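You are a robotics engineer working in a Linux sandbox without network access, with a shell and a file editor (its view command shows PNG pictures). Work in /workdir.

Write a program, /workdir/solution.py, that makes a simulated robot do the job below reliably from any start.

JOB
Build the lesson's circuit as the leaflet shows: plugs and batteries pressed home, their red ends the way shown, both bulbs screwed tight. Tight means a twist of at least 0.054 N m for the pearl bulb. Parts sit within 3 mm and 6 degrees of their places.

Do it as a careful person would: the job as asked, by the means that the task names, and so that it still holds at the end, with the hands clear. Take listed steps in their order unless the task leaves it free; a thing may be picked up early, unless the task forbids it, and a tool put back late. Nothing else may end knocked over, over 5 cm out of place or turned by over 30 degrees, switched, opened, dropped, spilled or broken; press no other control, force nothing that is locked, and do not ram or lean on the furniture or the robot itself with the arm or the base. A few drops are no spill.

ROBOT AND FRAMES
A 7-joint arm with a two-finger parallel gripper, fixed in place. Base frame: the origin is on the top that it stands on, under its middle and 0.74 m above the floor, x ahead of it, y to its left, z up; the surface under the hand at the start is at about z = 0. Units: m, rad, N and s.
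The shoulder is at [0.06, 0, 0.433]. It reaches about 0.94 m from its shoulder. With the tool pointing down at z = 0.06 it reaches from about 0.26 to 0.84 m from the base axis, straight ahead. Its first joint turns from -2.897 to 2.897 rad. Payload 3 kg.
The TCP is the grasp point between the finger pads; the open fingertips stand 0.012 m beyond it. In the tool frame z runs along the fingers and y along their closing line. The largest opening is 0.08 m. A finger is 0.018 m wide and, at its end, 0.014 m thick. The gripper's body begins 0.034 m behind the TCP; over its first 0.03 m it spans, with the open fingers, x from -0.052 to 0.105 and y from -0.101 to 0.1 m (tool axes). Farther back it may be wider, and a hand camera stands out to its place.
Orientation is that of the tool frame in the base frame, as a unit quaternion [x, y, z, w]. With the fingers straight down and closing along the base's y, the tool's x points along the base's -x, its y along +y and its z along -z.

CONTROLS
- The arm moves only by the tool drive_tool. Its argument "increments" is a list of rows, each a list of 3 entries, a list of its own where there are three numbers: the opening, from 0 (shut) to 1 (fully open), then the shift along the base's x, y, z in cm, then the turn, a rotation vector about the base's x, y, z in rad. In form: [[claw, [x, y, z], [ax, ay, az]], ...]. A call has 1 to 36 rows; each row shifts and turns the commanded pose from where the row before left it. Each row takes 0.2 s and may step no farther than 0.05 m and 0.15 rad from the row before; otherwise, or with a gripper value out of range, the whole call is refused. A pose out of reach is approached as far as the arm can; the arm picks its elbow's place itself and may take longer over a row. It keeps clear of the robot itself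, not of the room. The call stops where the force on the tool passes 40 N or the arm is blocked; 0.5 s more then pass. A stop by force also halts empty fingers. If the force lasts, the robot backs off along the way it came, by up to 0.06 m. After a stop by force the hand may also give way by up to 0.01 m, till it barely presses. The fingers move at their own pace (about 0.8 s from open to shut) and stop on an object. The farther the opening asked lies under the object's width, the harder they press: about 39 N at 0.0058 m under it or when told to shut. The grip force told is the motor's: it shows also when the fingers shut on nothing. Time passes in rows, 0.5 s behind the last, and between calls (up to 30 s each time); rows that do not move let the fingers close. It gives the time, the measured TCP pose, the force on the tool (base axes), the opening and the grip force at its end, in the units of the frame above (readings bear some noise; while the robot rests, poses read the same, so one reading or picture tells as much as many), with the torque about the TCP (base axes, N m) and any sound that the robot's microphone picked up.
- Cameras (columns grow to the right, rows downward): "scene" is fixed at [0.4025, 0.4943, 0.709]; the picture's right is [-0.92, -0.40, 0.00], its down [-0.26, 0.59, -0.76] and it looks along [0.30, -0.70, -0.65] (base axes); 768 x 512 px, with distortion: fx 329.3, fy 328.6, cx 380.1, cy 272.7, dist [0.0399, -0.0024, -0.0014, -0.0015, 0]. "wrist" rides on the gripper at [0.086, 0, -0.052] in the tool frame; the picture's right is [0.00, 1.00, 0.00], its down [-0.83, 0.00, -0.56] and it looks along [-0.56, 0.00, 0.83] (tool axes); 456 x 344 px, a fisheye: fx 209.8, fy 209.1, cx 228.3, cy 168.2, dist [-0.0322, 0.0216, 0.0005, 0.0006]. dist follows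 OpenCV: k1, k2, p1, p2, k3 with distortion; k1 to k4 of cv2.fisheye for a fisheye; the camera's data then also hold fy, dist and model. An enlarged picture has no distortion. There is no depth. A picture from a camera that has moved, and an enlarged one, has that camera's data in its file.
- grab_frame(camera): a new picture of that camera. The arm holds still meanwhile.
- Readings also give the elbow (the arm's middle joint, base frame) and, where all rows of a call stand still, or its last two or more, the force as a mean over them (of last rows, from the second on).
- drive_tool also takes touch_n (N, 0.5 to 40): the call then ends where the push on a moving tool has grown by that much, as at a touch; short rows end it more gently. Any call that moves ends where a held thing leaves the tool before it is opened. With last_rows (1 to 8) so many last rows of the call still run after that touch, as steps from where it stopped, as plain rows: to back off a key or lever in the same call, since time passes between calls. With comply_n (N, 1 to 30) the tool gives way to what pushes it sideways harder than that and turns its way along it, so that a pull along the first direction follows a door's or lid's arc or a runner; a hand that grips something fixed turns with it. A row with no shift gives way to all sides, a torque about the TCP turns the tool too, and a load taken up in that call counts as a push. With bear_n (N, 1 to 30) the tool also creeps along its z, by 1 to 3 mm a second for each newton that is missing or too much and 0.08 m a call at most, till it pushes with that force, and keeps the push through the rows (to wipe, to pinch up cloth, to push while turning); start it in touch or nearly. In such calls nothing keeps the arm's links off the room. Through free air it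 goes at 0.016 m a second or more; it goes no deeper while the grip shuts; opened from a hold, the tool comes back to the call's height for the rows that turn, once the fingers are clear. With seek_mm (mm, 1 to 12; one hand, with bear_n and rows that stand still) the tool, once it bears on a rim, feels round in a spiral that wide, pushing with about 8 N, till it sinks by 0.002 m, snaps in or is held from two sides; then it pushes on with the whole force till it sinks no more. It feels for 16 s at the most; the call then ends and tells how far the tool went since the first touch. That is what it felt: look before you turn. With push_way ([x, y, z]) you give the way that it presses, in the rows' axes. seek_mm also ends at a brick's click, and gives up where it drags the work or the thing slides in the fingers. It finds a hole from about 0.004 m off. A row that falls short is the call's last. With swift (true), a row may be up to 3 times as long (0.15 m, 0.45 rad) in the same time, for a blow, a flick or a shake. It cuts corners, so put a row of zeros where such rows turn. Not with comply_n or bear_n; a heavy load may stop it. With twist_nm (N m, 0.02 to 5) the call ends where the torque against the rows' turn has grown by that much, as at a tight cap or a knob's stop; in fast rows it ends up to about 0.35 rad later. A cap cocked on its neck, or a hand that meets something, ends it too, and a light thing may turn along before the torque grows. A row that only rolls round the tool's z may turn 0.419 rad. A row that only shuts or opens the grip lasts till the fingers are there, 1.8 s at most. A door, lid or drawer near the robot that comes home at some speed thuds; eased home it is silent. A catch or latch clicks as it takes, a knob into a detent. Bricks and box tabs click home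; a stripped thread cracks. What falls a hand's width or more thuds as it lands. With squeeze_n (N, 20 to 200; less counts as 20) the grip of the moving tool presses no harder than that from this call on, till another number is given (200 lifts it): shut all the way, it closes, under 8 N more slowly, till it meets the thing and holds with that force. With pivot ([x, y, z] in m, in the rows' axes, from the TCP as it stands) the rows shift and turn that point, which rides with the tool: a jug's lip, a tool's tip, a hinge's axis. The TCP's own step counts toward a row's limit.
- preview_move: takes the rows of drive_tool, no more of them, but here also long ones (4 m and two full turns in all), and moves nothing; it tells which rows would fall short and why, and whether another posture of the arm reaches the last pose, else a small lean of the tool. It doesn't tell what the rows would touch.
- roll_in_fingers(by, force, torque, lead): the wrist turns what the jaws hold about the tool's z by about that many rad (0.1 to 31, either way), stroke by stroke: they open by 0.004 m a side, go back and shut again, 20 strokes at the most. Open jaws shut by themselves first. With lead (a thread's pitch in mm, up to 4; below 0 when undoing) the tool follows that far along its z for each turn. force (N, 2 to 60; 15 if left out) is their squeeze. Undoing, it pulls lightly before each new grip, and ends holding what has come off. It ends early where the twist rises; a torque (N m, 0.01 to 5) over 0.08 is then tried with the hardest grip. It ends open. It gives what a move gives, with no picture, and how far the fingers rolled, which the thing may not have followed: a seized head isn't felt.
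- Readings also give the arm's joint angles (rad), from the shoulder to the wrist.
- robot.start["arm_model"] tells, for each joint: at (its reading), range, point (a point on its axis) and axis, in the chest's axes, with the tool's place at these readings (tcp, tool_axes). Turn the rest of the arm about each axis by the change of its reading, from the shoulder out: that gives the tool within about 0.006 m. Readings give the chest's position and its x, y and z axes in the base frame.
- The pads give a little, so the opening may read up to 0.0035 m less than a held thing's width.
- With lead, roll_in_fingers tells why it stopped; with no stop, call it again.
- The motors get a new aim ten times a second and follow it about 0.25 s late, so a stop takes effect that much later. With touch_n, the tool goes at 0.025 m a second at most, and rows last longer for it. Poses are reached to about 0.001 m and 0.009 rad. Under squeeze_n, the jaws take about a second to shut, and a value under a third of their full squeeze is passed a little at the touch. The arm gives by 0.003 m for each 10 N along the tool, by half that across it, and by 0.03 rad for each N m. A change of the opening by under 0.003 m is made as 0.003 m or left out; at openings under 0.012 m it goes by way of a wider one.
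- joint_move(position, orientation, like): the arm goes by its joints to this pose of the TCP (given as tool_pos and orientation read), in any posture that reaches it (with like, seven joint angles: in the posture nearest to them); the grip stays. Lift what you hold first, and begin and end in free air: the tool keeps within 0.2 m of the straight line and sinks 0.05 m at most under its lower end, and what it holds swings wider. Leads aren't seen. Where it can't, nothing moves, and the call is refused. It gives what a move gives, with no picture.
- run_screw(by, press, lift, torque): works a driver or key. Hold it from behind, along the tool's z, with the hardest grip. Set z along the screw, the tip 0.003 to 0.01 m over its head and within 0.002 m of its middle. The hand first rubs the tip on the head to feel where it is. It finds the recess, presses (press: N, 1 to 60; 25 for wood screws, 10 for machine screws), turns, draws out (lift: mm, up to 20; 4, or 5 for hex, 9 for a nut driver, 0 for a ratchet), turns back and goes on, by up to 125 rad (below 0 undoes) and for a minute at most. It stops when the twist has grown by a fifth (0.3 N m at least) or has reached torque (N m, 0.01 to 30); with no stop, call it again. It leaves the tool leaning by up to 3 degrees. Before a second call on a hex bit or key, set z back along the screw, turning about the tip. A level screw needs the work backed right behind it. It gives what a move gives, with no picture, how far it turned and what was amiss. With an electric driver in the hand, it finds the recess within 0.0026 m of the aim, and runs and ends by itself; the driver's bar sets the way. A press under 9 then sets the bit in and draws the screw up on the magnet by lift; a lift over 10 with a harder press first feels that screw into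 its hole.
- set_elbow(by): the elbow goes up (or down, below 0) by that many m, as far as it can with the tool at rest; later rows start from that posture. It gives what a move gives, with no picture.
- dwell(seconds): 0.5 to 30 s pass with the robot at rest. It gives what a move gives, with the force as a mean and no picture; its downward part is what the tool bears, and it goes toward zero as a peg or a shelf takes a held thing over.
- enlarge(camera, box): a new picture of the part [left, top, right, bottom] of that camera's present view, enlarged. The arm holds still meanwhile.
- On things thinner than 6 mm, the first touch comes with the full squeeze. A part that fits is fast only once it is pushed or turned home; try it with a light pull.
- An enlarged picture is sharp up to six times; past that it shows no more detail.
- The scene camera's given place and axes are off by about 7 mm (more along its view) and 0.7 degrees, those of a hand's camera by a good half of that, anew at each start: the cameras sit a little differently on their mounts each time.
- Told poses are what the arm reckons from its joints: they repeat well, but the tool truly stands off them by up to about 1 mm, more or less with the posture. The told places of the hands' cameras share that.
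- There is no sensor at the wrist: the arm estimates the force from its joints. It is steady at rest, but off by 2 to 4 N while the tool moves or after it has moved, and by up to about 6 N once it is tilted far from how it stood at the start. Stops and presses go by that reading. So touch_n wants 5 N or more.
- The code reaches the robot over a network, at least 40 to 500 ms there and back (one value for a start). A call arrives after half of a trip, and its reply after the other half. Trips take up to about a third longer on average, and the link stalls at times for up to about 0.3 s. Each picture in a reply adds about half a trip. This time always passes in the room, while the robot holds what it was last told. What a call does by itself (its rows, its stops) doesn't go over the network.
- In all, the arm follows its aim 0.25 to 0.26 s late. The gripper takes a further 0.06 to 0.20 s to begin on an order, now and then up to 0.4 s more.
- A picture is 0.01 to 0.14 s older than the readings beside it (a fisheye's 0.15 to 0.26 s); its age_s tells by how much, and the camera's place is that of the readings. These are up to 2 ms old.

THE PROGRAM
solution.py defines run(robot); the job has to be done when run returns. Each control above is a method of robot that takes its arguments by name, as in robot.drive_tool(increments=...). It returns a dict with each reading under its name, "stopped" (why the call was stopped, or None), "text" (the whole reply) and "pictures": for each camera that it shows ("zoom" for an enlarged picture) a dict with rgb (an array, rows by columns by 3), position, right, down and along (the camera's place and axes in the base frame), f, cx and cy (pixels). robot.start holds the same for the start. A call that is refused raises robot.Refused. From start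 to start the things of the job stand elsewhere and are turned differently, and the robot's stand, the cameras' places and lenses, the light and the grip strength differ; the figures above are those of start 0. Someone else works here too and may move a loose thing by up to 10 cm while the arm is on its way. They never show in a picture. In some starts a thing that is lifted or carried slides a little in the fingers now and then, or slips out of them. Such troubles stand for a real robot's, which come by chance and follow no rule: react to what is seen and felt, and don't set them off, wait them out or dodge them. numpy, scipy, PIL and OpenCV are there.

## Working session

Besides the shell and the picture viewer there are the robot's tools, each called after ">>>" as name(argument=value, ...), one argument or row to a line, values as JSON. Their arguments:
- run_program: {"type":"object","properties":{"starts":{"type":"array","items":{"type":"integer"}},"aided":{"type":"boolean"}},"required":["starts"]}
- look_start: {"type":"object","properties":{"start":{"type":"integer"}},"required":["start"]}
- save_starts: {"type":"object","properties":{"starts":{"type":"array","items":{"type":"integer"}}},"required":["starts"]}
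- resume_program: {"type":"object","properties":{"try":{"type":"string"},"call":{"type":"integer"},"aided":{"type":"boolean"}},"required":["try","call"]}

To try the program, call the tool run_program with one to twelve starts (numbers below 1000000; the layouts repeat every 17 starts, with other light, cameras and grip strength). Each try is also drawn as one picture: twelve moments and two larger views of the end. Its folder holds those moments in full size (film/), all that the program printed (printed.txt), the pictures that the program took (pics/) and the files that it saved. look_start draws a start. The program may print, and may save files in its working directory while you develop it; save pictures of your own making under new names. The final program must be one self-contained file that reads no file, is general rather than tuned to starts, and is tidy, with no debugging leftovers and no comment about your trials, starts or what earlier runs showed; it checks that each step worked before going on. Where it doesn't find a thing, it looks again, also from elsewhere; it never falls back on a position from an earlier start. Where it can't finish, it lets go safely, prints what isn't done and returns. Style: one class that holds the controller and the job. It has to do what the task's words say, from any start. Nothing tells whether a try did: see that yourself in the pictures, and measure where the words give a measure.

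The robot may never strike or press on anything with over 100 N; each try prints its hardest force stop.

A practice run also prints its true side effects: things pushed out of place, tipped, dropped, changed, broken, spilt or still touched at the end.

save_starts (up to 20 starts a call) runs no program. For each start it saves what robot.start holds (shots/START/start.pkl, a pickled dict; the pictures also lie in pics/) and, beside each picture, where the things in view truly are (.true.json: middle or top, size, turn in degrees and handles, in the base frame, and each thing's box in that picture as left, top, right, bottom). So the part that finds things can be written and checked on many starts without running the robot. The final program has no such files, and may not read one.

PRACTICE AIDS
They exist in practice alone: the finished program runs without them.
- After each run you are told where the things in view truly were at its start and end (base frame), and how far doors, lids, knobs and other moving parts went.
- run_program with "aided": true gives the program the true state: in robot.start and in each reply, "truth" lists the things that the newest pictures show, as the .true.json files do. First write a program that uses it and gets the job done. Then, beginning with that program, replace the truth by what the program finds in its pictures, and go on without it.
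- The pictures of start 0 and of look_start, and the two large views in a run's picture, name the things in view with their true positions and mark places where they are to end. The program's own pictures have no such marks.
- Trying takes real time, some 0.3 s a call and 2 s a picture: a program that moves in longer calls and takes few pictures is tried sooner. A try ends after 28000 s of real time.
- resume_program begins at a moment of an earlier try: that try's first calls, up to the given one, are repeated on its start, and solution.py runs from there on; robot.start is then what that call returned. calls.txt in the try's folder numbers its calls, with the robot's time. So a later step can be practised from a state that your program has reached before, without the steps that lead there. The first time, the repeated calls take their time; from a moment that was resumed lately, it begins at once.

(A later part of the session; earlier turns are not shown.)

```bash
cd /workdir && ls -la . src dev stage runs && wc -l src/* dev/*.py stage/* && cat src/a_geometry.py
```

```text
.:
total 64
drwxr-xr-x  9 agent agent  4096 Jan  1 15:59 .
drwxr-xr-x 22 root  root   4096 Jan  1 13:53 ..
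drwxr-xr-x  2 agent agent  4096 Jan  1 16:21 dev
-rw-r--r--  1 agent agent  1020 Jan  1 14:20 lay.py
drwxr-xr-x  2 agent agent  4096 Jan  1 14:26 pics
drwxr-xr-x 31 agent agent  4096 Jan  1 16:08 runs
drwxr-xr-x 19 agent agent  4096 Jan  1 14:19 shots
-rw-r--r--  1 agent agent 24297 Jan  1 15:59 solution.py
drwxr-xr-x  2 agent agent  4096 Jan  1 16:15 src
drwxr-xr-x  2 agent agent  4096 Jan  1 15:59 stage
drwxr-xr-x  3 agent agent  4096 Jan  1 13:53 start0

dev:
total 188
drwxr-xr-x 2 agent agent   4096 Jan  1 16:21 .
drwxr-xr-x 9 agent agent   4096 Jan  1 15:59 ..
-rw-r--r-- 1 agent agent   2450 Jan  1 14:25 base.py
-rw-r--r-- 1 agent agent   6378 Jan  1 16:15 cal.pkl
-rw-r--r-- 1 agent agent   1976 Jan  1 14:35 cal0.py
-rw-r--r-- 1 agent agent    782 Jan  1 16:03 data.py
-rw-r--r-- 1 agent agent   1955 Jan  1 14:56 exp.py
-rw-r--r-- 1 agent agent 111383 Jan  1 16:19 fits.pkl
-rw-r--r-- 1 agent agent   1090 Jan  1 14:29 handview.py
-rw-r--r-- 1 agent agent   2395 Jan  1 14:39 kin.py
-rw-r--r-- 1 agent agent   1191 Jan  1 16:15 lib.py
-rw-r--r-- 1 agent agent    569 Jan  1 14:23 sheet.py
-rw-r--r-- 1 agent agent   1282 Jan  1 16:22 t1.py
-rw-r--r-- 1 agent agent   1296 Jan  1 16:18 t2.py
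-rw-r--r-- 1 agent agent   1541 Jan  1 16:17 t3.py
-rw-r--r-- 1 agent agent    864 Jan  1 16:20 t4.py
-rw-r--r-- 1 agent agent   1948 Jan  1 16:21 t5.py
-rw-r--r-- 1 agent agent    995 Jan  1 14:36 tops.py
-rw-r--r-- 1 agent agent   1570 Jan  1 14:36 vis.py

runs:
total 124
drwxr-xr-x 31 agent agent 4096 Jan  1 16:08 .
drwxr-xr-x  9 agent agent 4096 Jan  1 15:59 ..
drwxr-xr-x  3 agent agent 4096 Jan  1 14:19 002_start1
drwxr-xr-x  4 agent agent 4096 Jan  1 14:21 003_start1
drwxr-xr-x  4 agent agent 4096 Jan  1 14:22 004_start1
drwxr-xr-x  4 agent agent 4096 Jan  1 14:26 005_start3
drwxr-xr-x  4 agent agent 4096 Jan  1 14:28 006_start1
drwxr-xr-x  4 agent agent 4096 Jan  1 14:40 007_start9
drwxr-xr-x  4 agent agent 4096 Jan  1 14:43 008_start1
drwxr-xr-x  4 agent agent 4096 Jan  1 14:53 009_start1
drwxr-xr-x  4 agent agent 4096 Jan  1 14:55 010_start1
drwxr-xr-x  4 agent agent 4096 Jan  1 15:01 011_start16
drwxr-xr-x  4 agent agent 4096 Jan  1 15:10 012_start1
drwxr-xr-x  4 agent agent 4096 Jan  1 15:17 012_start16
drwxr-xr-x  4 agent agent 4096 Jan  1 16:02 013_start0
drwxr-xr-x  4 agent agent 4096 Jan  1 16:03 013_start9
drwxr-xr-x  4 agent agent 4096 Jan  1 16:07 014_start1
drwxr-xr-x  4 agent agent 4096 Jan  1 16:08 014_start10
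drwxr-xr-x  4 agent agent 4096 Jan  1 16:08 014_start11
drwxr-xr-x  4 agent agent 4096 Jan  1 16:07 014_start12
drwxr-xr-x  4 agent agent 4096 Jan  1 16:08 014_start13
drwxr-xr-x  4 agent agent 4096 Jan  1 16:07 014_start2
drwxr-xr-x  4 agent agent 4096 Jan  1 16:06 014_start3
drwxr-xr-x  4 agent agent 4096 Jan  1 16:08 014_start4
drwxr-xr-x  4 agent agent 4096 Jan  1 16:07 014_start5
drwxr-xr-x  4 agent agent 4096 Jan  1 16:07 014_start6
drwxr-xr-x  4 agent agent 4096 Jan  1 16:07 014_start7
drwxr-xr-x  4 agent agent 4096 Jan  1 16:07 014_start8
drwxr-xr-x  4 agent agent 4096 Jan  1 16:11 015_start14
drwxr-xr-x  4 agent agent 4096 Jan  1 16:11 015_start15
drwxr-xr-x  4 agent agent 4096 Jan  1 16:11 015_start16

src:
total 60
drwxr-xr-x 2 agent agent  4096 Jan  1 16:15 .
drwxr-xr-x 9 agent agent  4096 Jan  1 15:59 ..
-rw-r--r-- 1 agent agent 10417 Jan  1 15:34 a_geometry.py
-rw-r--r-- 1 agent agent  9384 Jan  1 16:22 b_models.py
-rw-r--r-- 1 agent agent 18046 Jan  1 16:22 c_vision.py
-rw-r--r-- 1 agent agent  6811 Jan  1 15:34 d_motion.py

stage:
total 20
drwxr-xr-x 2 agent agent 4096 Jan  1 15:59 .
drwxr-xr-x 9 agent agent 4096 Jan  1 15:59 ..
-rw-r--r-- 1 agent agent 1531 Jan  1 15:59 data_head.py
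-rw-r--r-- 1 agent agent 5538 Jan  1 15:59 data_tail.py
  234 src/a_geometry.py
  162 src/b_models.py
  321 src/c_vision.py
  133 src/d_motion.py
   51 dev/base.py
   42 dev/cal0.py
   14 dev/data.py
   32 dev/exp.py
   22 dev/handview.py
   43 dev/kin.py
   18 dev/lib.py
   12 dev/sheet.py
   21 dev/t1.py
   24 dev/t2.py
   27 dev/t3.py
   20 dev/t4.py
   33 dev/t5.py
   16 dev/tops.py
   28 dev/vis.py
   30 stage/data_head.py
   96 stage/data_tail.py
 1379 total
"""Builds the lesson circuit: eleven plugs, two bulbs and two batteries, in the leaflet's order."""
import heapq
import itertools
from types import SimpleNamespace

import cv2
import numpy as np
from scipy import ndimage
from scipy.optimize import least_squares
from scipy.spatial.transform import Rotation

# ---------------------------------------------------------------- poses and boxes

X, Y, Z = np.eye(3)
MM = 0.001
DEG = np.pi / 180


def turn(axis, angle=1.0):
    return Rotation.from_rotvec(np.asarray(axis, float) * angle).as_matrix()


def pose(place=(0, 0, 0), axes=None):
    T = np.eye(4)
    T[:3, 3] = place
    if axes is not None:
        T[:3, :3] = axes
    return T


def spun(axis, angle):
    return pose(axes=turn(axis, angle))


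def flat(x, y, z, yaw=0.0):
    return pose((x, y, z), turn(Z, yaw))


def inverse(T):
    return pose(-T[:3, :3].T @ T[:3, 3], T[:3, :3].T)


def apply(T, points):
    return np.asarray(points, float) @ T[:3, :3].T + T[:3, 3]


def moved(T, shift):
    return pose(T[:3, 3] + shift, T[:3, :3])


def nudged(T, step):
    """T shifted by step[:3] and turned about its own origin by step[3:], both in base axes."""
    return pose(T[:3, 3] + step[:3], turn(step[3:]) @ T[:3, :3])


def difference(T, start):
    """The step for which nudged(start, step) is T."""
    return np.r_[T[:3, 3] - start[:3, 3], Rotation.from_matrix(T[:3, :3] @ start[:3, :3].T).as_rotvec()]


def unit(v):
    return v / np.maximum(np.linalg.norm(v, axis=-1, keepdims=True), 1e-12)


def span(x, y, z):
    """A box, as (pose, half sizes), from its extents in mm."""
    limits = np.sort(np.array([x, y, z], float)) * MM
    return pose(limits.mean(1)), (limits[:, 1] - limits[:, 0]) / 2


def placed(T, boxes):
    return [(T @ frame, half) for frame, half in boxes]


def stacked(boxes):
    return np.array([b[0] for b in boxes]), np.array([b[1] for b in boxes])


def point_gaps(points, frames, halves):
    """Signed distance of every point to every box."""
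    local = np.einsum('...bi,bij->...bj', points[..., None, :] - frames[:, :3, 3], frames[:, :3, :3])
    out = np.abs(local) - halves
    return np.linalg.norm(np.maximum(out, 0), axis=-1) + np.minimum(out.max(-1), 0)


def pair_gaps(A, a, B, b):
    """Gap between paired boxes along their best separating axis."""
    R = A[:, :3, :3].transpose(0, 2, 1) @ B[:, :3, :3]
    t = np.einsum('nji,nj->ni', A[:, :3, :3], B[:, :3, 3] - A[:, :3, 3])
    M = np.abs(R)
    own = np.abs(t) - a - np.einsum('nij,nj->ni', M, b)
    other = np.abs(np.einsum('nij,ni->nj', R, t)) - b - np.einsum('nij,ni->nj', M, a)
    i, j = [1, 2, 0], [2, 0, 1]
    cross = (np.abs(t[:, j, None] * R[:, i] - t[:, i, None] * R[:, j])
             - a[:, i, None] * M[:, j] - a[:, j, None] * M[:, i]
             - b[:, None, i] * M[:, :, j] - b[:, None, j] * M[:, :, i])
    length = np.sqrt(np.maximum(1 - R ** 2, 1e-12))
    cross = np.where(length > 0.05, cross / length, -1.0)
    return np.maximum(np.maximum(own.max(1), other.max(1)), cross.max((1, 2)))


def box_gaps(poses, boxes, room, cap=0.03):
    """Gap, up to cap, between the room and each of the boxes when they ride on each of the poses."""
    frames, halves = stacked(boxes)
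    frames = np.asarray(poses)[:, None] @ frames
    near = point_gaps(frames[..., :3, 3], *room) - np.linalg.norm(halves, axis=1)[:, None] < cap
    n, k, b = np.nonzero(near)
    gaps = np.full(frames.shape[:2], cap)
    if len(n):
        np.minimum.at(gaps, (n, k), pair_gaps(frames[n, k], halves[k], room[0][b], room[1][b]))
    return gaps


def hidden(points, eye, frames, halves):
    """Which of the points a box hides from the eye."""
    start = np.einsum('bi,bij->bj', eye - frames[:, :3, 3], frames[:, :3, :3])
    way = np.einsum('ni,bij->nbj', points - eye, frames[:, :3, :3])
    way = np.where(np.abs(way) < 1e-9, 1e-9, way)
    first, second = (-halves - start) / way, (halves - start) / way
    enter, leave = np.minimum(first, second).max(2), np.maximum(first, second).min(2)
    return ((enter < leave) & (enter > 0) & (enter < 0.995)).any(1)


# ---------------------------------------------------------------- the arm and its hand

SHOULDER = np.array([0.06, 0.0, 0.433])
UPPER_ARM, FOREARM, ELBOW_OFFSET = 0.316, 0.384, 0.0825
LINKS = [(0, 0, 0), (0, 0, -90), (0, UPPER_ARM, 90), (ELBOW_OFFSET, 0, 90),
         (-ELBOW_OFFSET, FOREARM, -90), (0, 0, 90), (0.088, 0, 90)]
JOINT_SIGN = np.array([1, 1, 1, -1, 1, -1, 1.0])
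JOINT_ZERO = np.array([0, 0, 0, 0, 0, np.pi, np.pi / 4])
JOINT_RANGE = np.array([[-2.8, 2.8], [-1.68, 1.68], [-2.8, 2.8], [0.58, 3.0], [-2.8, 2.8], [-0.53, 2.3], [-3.6, 2.03]])
FLANGE_TO_TOOL = flat(0, 0, 0.207, 135 * DEG)

# Balls that cover the links: link, then middle and radius in mm.
BALLS = np.array([
    (0, 0, 0, -310, 76), (0, 0, 0, -270, 70), (0, 0, 0, -230, 64), (0, 0, 0, -190, 60), (0, 0, 0, -140, 60),
    (0, 0, -30, -80, 60), (0, 0, -72, 0, 60), (1, 0, 0, 72, 60), (1, 0, 0, 0, 60), (1, 0, -80, 30, 60),
    (1, 0, -150, 0, 60), (2, 0, 0, -90, 60), (2, 40, 30, -40, 60), (2, 82, 55, 0, 60), (3, 0, 0, 55, 60),
    (3, -40, 40, 30, 60), (3, -82, 100, 0, 60), (4, 0, 0, -220, 60), (4, 0, 60, -160, 45), (4, 0, 85, -100, 35),
    (4, 0, 85, -50, 40), (4, 0, 75, 0, 55), (4, 0, 30, 0, 52), (5, 0, 0, 5, 52), (5, 45, 15, 0, 52),
    (5, 88, 35, 0, 48), (5, 88, -10, 0, 46), (6, 0, 0, 70, 47), (6, 42, 42, 80, 38)])
TRUNK, WRIST, SWINGING = slice(0, 12), slice(18, None), slice(10, None)

HAND_BODY = [span((-21, 21), (-101, 101), (-45, -34)), span((-26, 26), (-104, 104), (-60, -45)),
             span((-32, 32), (-104, 104), (-128, -60)), span((-53, -30), (-22, 22), (-86, -44)),
             (pose((0.0935, 0, -0.0675), turn(Y, -34 * DEG)), np.array([15, 18, 13]) * MM),
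             (pose((0.055, 0, -0.087), turn(Y, -20 * DEG)), np.array([32, 10, 7]) * MM)]
STAND = [span((-200, 143), (-139, 221), (68, 101)), span((-100, 60), (-96, 96), (100, 240)),
         span((-210, -120), (130, 220), (100, 1000))]
FULL_OPENING = 0.08
PAD_MIDDLE = 3.4 * MM


def fingers(opening):
    """Boxes of both fingers; the first two are the tips."""
    g = opening / 2 / MM
    return [span((-w, w), (side * (g + inner), side * (g + outer)), z)
            for w, inner, outer, z in ((9, 0, 14.5, (-7, 12)), (10, 4, 21, (-16, -7)), (11, 10, 27, (-34, -16)))
            for side in (1, -1)]


def link(index, angle):
    a, d, twist = LINKS[index]
    c, s, ct, st = np.cos(angle), np.sin(angle), np.cos(twist * DEG), np.sin(twist * DEG)
    T = np.zeros(np.shape(angle) + (4, 4))
    T[..., 0, 0], T[..., 0, 1], T[..., 0, 3], T[..., 3, 3] = c, -s, a, 1
    T[..., 1, 0], T[..., 1, 1], T[..., 1, 2], T[..., 1, 3] = s * ct, c * ct, -st, -st * d
    T[..., 2, 0], T[..., 2, 1], T[..., 2, 2], T[..., 2, 3] = s * st, c * st, ct, ct * d
    return T


def link_frames(joints):
    """Frames of the seven links and, last, of the tool."""
    angles = np.asarray(joints) * JOINT_SIGN + JOINT_ZERO
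    frames = [pose(SHOULDER)]
    for i in range(7):
        frames.append(frames[-1] @ link(i, angles[..., i]))
    return np.stack(frames[1:] + [frames[-1] @ FLANGE_TO_TOOL], -3)


def postures(tool, last=None):
    """All joint angles that give the tool's pose, for a sweep of the last joint."""
    last = (np.linspace(*JOINT_RANGE[6], 110) if last is None else last) + JOINT_ZERO[6]
    sixth = tool @ inverse(FLANGE_TO_TOOL) @ np.linalg.inv(link(6, last))
    back = np.einsum('nji,nj->ni', sixth[:, :3, :3], SHOULDER - sixth[:, :3, 3])
    upper, fore = np.hypot(UPPER_ARM, ELBOW_OFFSET), np.hypot(FOREARM, ELBOW_OFFSET)
    with np.errstate(invalid='ignore', divide='ignore'):
        elbow = (np.arccos((upper ** 2 + fore ** 2 - (back ** 2).sum(1)) / (2 * upper * fore))
                 + np.arctan2(UPPER_ARM, ELBOW_OFFSET) + np.arctan2(FOREARM, ELBOW_OFFSET) - 2 * np.pi)
        across = ELBOW_OFFSET * (1 - np.cos(elbow)) - UPPER_ARM * np.sin(elbow)
        along = ELBOW_OFFSET * np.sin(elbow) - UPPER_ARM * np.cos(elbow) - FOREARM
        roll = np.arcsin(back[:, 2] / across)
    good = np.tile(np.nonzero(np.isfinite(roll))[0], 2)
    roll = np.where(np.arange(len(good)) < len(good) // 2, roll[good], np.pi - roll[good])
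    pitch = np.arctan2(along[good], across[good] * np.cos(roll)) - np.arctan2(back[good, 1], back[good, 0])
    lower = link(3, elbow[good]) @ link(4, roll) @ link(5, pitch)
    R = sixth[good, :3, :3] @ lower[:, :3, :3].transpose(0, 2, 1)
    angles = np.vstack([np.column_stack([np.arctan2(s * R[:, 1, 2], s * R[:, 0, 2]),
                                         s * np.arccos(np.clip(R[:, 2, 2], -1, 1)),
                                         np.arctan2(s * R[:, 2, 1], -s * R[:, 2, 0]),
                                         elbow[good], roll, pitch, last[good]]) for s in (1, -1)])
    middle = JOINT_RANGE.mean(1)
    joints = ((angles - JOINT_ZERO) * JOINT_SIGN - middle + np.pi) % (2 * np.pi) - np.pi + middle
    return joints[((joints >= JOINT_RANGE[:, 0]) & (joints <= JOINT_RANGE[:, 1])).all(1)]


def nearest_posture(tool, joints):
    """The posture for the tool's pose that is closest to the given one, or None."""
    sweep = np.r_[np.linspace(-0.1, 0.1, 81), np.linspace(-1, 1, 100)]
    found = postures(tool, joints[6] + sweep)
    return found[np.argmin(((found - joints) ** 2).sum(1))] if len(found) else None


def strain(joints):
    """Grows near the joints' limits and with an awkward elbow or wrist."""
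    room = np.minimum(joints - JOINT_RANGE[:, 0], JOINT_RANGE[:, 1] - joints)
    return 1.5 * np.exp(-room / 0.1).sum(-1) + 0.3 * joints[..., 2] ** 2 + 0.1 * joints[..., 4] ** 2


def arm_gaps(joints, room):
    """Least gap of the links to the room, and of wrist and hand to the arm's own trunk."""
    frames = link_frames(joints)
    own = frames[:, BALLS[:, 0]]
    middles = np.einsum('nkij,kj->nki', own[..., :3, :3], BALLS[:, 1:4] * MM) + own[..., :3, 3]
    radii = BALLS[:, 4] * MM
    to_room = (point_gaps(middles[:, SWINGING], *room).min(2) - radii[SWINGING]).min(1)
    apart = np.linalg.norm(middles[:, WRIST, None] - middles[:, None, TRUNK], axis=-1)
    to_wrist = (apart - radii[WRIST, None] - radii[TRUNK]).min((1, 2))
    trunk = np.einsum('nki,nij->nkj', middles[:, TRUNK] - frames[:, 7, None, :3, 3], frames[:, 7, :3, :3])
    to_hand = (point_gaps(trunk, *stacked(HAND_BODY)).min(2) - radii[TRUNK]).min(1)
    return np.minimum(to_room, np.minimum(to_wrist, to_hand))
```

```bash
cd /workdir && cat src/b_models.py
```

```text
# ---------------------------------------------------------------- what the things look like (sizes in mm)

# A paint: its place in the chroma plane, how far it may fade or deepen, and its range of log brightness.
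PAINTS = {name: np.array(values, np.float32) for name, values in dict(
    blue=(-0.33, -0.072, 0.45, 1.2, -0.5, 1.0), navy=(-0.18, -0.025, 0.5, 1.15, -1.0, 0.05),
    green=(-0.06, 0.24, 0.35, 1.3, -0.8, 1.0), yellow=(0.34, 0.1, 0.55, 1.25, -0.6, 1.0),
    orange=(0.44, -0.04, 0.58, 1.25, -0.5, 1.0), red=(0.38, -0.2, 0.35, 1.8, -0.8, 1.0),
    wood=(0.15, 0.005, 0.65, 1.6, -0.6, 1.0), brass=(0.2, 0.07, 0.4, 1.6, -0.3, 1.0),
    black=(-0.03, -0.01, -1.5, 1.2, -2.2, -0.15), grey=(-0.04, -0.005, -0.5, 1.2, -0.35, 0.55),
    white=(-0.02, 0.0, -1.5, 1.2, 0.3, 1.3), steel=(-0.03, 0.0, -2.0, 2.0, -0.4, 1.3),
    hole=(0.1, 0.0, 0.0, 2.0, -2.2, -0.3)).items()}


def block(paint, half, bevel, middle=(0, 0, 0)):
    """A convex solid: a box with rounded edges."""
    corner = unit(np.array([c for c in itertools.product(range(4), repeat=3) if sum(c) == 3], float))
    signs = np.array(list(itertools.product((-1, 1), repeat=3)))
    points = (signs[:, None] * (np.subtract(half, bevel) + bevel * corner)).reshape(-1, 3) + middle
    core = (pose(np.multiply(middle, MM)), (np.array(half) - 0.4 * bevel - 0.1) * MM)
    return SimpleNamespace(points=points * MM, paint=PAINTS[paint], core=core)


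def lathe(paint, profile, frame=np.eye(4)):
    """A convex solid turned about z from (radius, height) pairs."""
    angles = np.linspace(0, 2 * np.pi, 20, endpoint=False)
    points = np.array([(r * np.cos(a), r * np.sin(a), z) for r, z in profile for a in angles]) * MM
    radius = max(r for r, _ in profile)
    heights = [z for r, z in profile if r > 0.7 * radius]
    side = (-0.62 * radius, 0.62 * radius)
    core = placed(frame, [span(side, side, (min(heights) + 0.2, max(heights) - 0.2))])[0]
    return SimpleNamespace(points=apply(frame, points), paint=PAINTS[paint], core=core)


def bounds(solid):
    return span(*np.c_[solid.points.min(0), solid.points.max(0)] / MM)


def along(ring, spacing):
    """Evenly spaced points on a closed polygon, and the polygon's direction at each."""
    sides = np.roll(ring, -1, 0) - ring
    ends = np.cumsum(np.linalg.norm(sides[:, :2], axis=1))
    count = max(4, int(ends[-1] / spacing))
    places = (np.arange(count) + 0.5) * ends[-1] / count
    k = np.searchsorted(ends, places)
    share = (ends[k] - places) / np.linalg.norm(sides[k, :2], axis=1)
    return ring[k] + (1 - share[:, None]) * sides[k], sides[k]


def mark(paint, corners, height, spacing=2.0, frame=np.eye(4)):
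    """The border of a flat printed shape, as rows of point, direction, facing and paint."""
    points, ways = along(np.c_[corners, np.full(len(corners), height)], spacing)
    rest = np.tile(np.r_[frame[:3, 2], PAINTS[paint]], (len(points), 1))
    return np.c_[apply(frame, points * MM), unit(ways) @ frame[:3, :3].T, rest]


def oblong(x, y):
    (left, right), (low, high) = sorted(x), sorted(y)
    return np.array([(left, low), (right, low), (right, high), (left, high)], float)


def disc(x, y, radius):
    angles = np.linspace(0, 2 * np.pi, 48, endpoint=False)
    return np.c_[x + radius * np.cos(angles), y + radius * np.sin(angles)]


def shape(solids, marks=(), spacing=2 * MM):
    return SimpleNamespace(solids=solids, marks=np.vstack([np.zeros((0, 15)), *marks]), spacing=spacing,
                           cores=[solid.core for solid in solids])


PANEL_TOP, RACK_TOP = 26 * MM, 22 * MM
PIN_OFFSET = 19
ROWS, COLUMNS = (87, 29, -29, -87), (-87.5, 0, 87.5)
SOCKETS = [(-108, ROWS[0]), (108, ROWS[0])] + [(x, y) for y in ROWS[1:] for x in COLUMNS]
HOLDERS = [(-35, ROWS[0]), (35, ROWS[0])]
RINGS = np.array([(x + side * PIN_OFFSET, y) for x, y in SOCKETS for side in (-1, 1)])


def panel_model():
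    marks = [mark('brass', disc(x, y, 5), 26.5) for x, y in RINGS]
    traces = [((a, b), (y - 1, y + 1)) for y in ROWS[1:] for a, b in ((-63, -24), (24, 63), (-146, -112), (112, 146))]
    traces += [((x - 1, x + 1), (-88, 88)) for x in (-147, 147)]
    marks += [mark('black', oblong(x, y), 26.2, 6) for x, y in traces]
    holders = [span((x + side * 16, x + side * 22), (y - 13, y + 13), (26, 42)) for x, y in HOLDERS for side in (-1, 1)]
    holders += [span((x + side * 26, x + side * 32), (y - 12, y + 12), (26, 42)) for x, y in HOLDERS for side in (-1, 1)]
    return SimpleNamespace(shape=shape([block('white', (160, 120, 13), 0.5, (0, 0, 13))], marks, 6 * MM),
                           boxes=[span((-160, 160), (-120, 120), (0, 26)), *holders], top=PANEL_TOP, sockets=SOCKETS)


def rack_model(sockets, bulb_holes=(), cradles=()):
    marks = [mark('hole', disc(x + side * PIN_OFFSET, y, 2.8), 22, 1.2) for x, y in sockets for side in (-1, 1)]
    marks += [mark('hole', disc(x, y, 5), 22, 1.5) for x, y in bulb_holes]
    posts = [span((x + side * 16, x + side * 23), (y - 13, y + 13), (22, 28)) for x, y in cradles for side in (-1, 1)]
    return SimpleNamespace(shape=shape([block('wood', (100, 130, 11), 0.5, (0, 0, 11))], marks, 6 * MM),
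                           boxes=[span((-100, 100), (-130, 130), (0, 22)), *posts], top=RACK_TOP, sockets=sockets)


PANEL = panel_model()
RACKS = [rack_model([(x, y) for x in (-46, 46) for y in (-95, -31.7, 31.7, 95)]),
         rack_model([(-46, -95), (-46, -31.7), (-46, 31.7)], [(46, -95), (46, -31.7)], [(46, 31.7), (0, 95)])]

# The leaflet, from the middle of its foot; the walls and the lab stand, from the panel.
LEAFLET_LEAN = spun(X, -30 * DEG)
LEAFLET_BOXES = placed(LEAFLET_LEAN, [span((-215, 215), (-1, 40), (0, 310))])
SURROUNDINGS = [span((-2000, 2000), (340, 1000), (0, 2000)), span((760, 1000), (-2000, 2000), (0, 2000)),
                span((570, 760), (190, 340), (0, 600))]


def plug(name, paint, ink, lines, knob=(), red_end=False):
    """A plug in its own frame: x along it, away from a red end, and z from the pins to its top."""
    body = block(paint, (27, 11, 10), 1.5)
    pins = [lathe('steel', [(0.8, -25), (2, -23), (2, -10)], pose((x * MM, 0, 0))) for x in (-PIN_OFFSET, PIN_OFFSET)]
    marks = [mark(ink, oblong(x, y), 10) for x, y in lines]
    rough = [body]
    if red_end:
        marks.append(mark('red', oblong((-25, -14), (-9, 9)), 10))
        marks += [mark('red', oblong((-26.5, -16.5), (-7.5, 7.5)), 11, frame=spun(X, a * DEG)) for a in (-90, 90)]
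        rough.append(block('red', (5.5, 11, 10), 1.5, (-21.5, 0, 0)))
    return SimpleNamespace(
        name=name, paint=PAINTS[paint], shape=shape([body, *pins, *knob], marks), rough=shape(rough, spacing=3 * MM),
        attitudes=[turn(Z, yaw * DEG) @ turn(Y, pitch * DEG) @ turn(X, roll * DEG)
                   for yaw in range(0, 360 if red_end else 180, 10) for pitch in (0, -25, 25) for roll in (0, 45)],
        rests=[(Y, 0, 11), (-Y, 0, 11), (Z, 0, 10), (-Z, 0, 10)],
        boxes=[span((-27, 27), (-11, 11), (-10, 10))] + [bounds(solid) for solid in (*knob, *pins)],
        twins=[flip @ spun(X, k * np.pi / 2) for flip in (np.eye(4), spun(Z, np.pi))[:1 + red_end] for k in range(4)])


LEADS = [((-23, -10), (-0.7, 0.7)), ((10, 23), (-0.7, 0.7))]
LINE = [((-23, 23), (-0.7, 0.7))]
FRAME = [((-10, 10), (3.8, 5)), ((-10, 10), (-5, -3.8)), ((-10, -8.8), (-5, 5)), ((8.8, 10), (-5, 5))]
SOCKET = [lathe('steel', [(8.2, 10), (8.2, 20)])]
LINK = plug('link', 'black', 'white', LINE)
FUSE = plug('fuse', 'orange', 'black', LINE + FRAME)
RESISTOR = plug('resistor', 'blue', 'white', LEADS + FRAME)
SWITCH = plug('push switch', 'red', 'white', LEADS, [lathe('steel', [(8, 10), (8, 13.5)]), lathe('black', [(6.3, 13.5), (6.3, 18), (5.3, 19)])])
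DIODE = plug('diode', 'green', 'white', LEADS[1:], [lathe('green', [(5.5, 10), (5.5, 15), (4.8, 17.8), (2.8, 19.8), (0, 20.5)])], True)
BUZZER = plug('buzzer', 'grey', 'black', LEADS[1:], [lathe('black', [(9, 10), (9, 16), (8.3, 17)])], True)
WHITE_LAMP = plug('white lamp', 'white', 'black', LEADS, SOCKET)
YELLOW_LAMP = plug('yellow lamp', 'yellow', 'black', LEADS, SOCKET)


def battery():
    """A battery along x, its red end toward -x."""
    frame = spun(Y, np.pi / 2)
    cell = shape([lathe('red', [(7, -24), (7, -11)], frame), lathe('navy', [(7, -11), (7, 25)], frame)])
    return SimpleNamespace(name='battery', paint=PAINTS['navy'], shape=cell, rough=cell, twins=[np.eye(4)],
                           attitudes=[turn(Z, yaw * DEG) for yaw in range(0, 360, 10)], rests=[(X, 90, 7.2)],
                           boxes=[span((-25, 25), (-7, 7), (-7, 7))])


def bulb():
    """A bulb about the middle of its glass, its thread toward -z."""
    glass = lathe('white', [(8.4 * np.sin(a), 8.6 * np.cos(a)) for a in np.arange(0, 120, 18) * DEG] + [(5.3, -10.5)])
    whole = shape([glass, lathe('steel', [(4.7, -10.5), (4.7, -17.8), (2.5, -19.3)])], spacing=MM)
    return SimpleNamespace(name='bulb', paint=PAINTS['white'], shape=whole, rough=whole, twins=[np.eye(4)],
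                           attitudes=[np.eye(3)] + [turn(Z, yaw * DEG) @ turn(Y, 79 * DEG) for yaw in range(0, 360, 20)],
                           rests=[(Z, 79, 8.3), (Z, 0, 10.3)],
                           boxes=[span((-7.5, 7.5), (-7.5, 7.5), (-8, 8)), span((-4.5, 4.5), (-4.5, 4.5), (-19, -8))])


BATTERY, BULB = battery(), bulb()
KINDS = [SWITCH, FUSE, LINK, WHITE_LAMP, YELLOW_LAMP, RESISTOR, DIODE, BUZZER, BULB, BATTERY]
```

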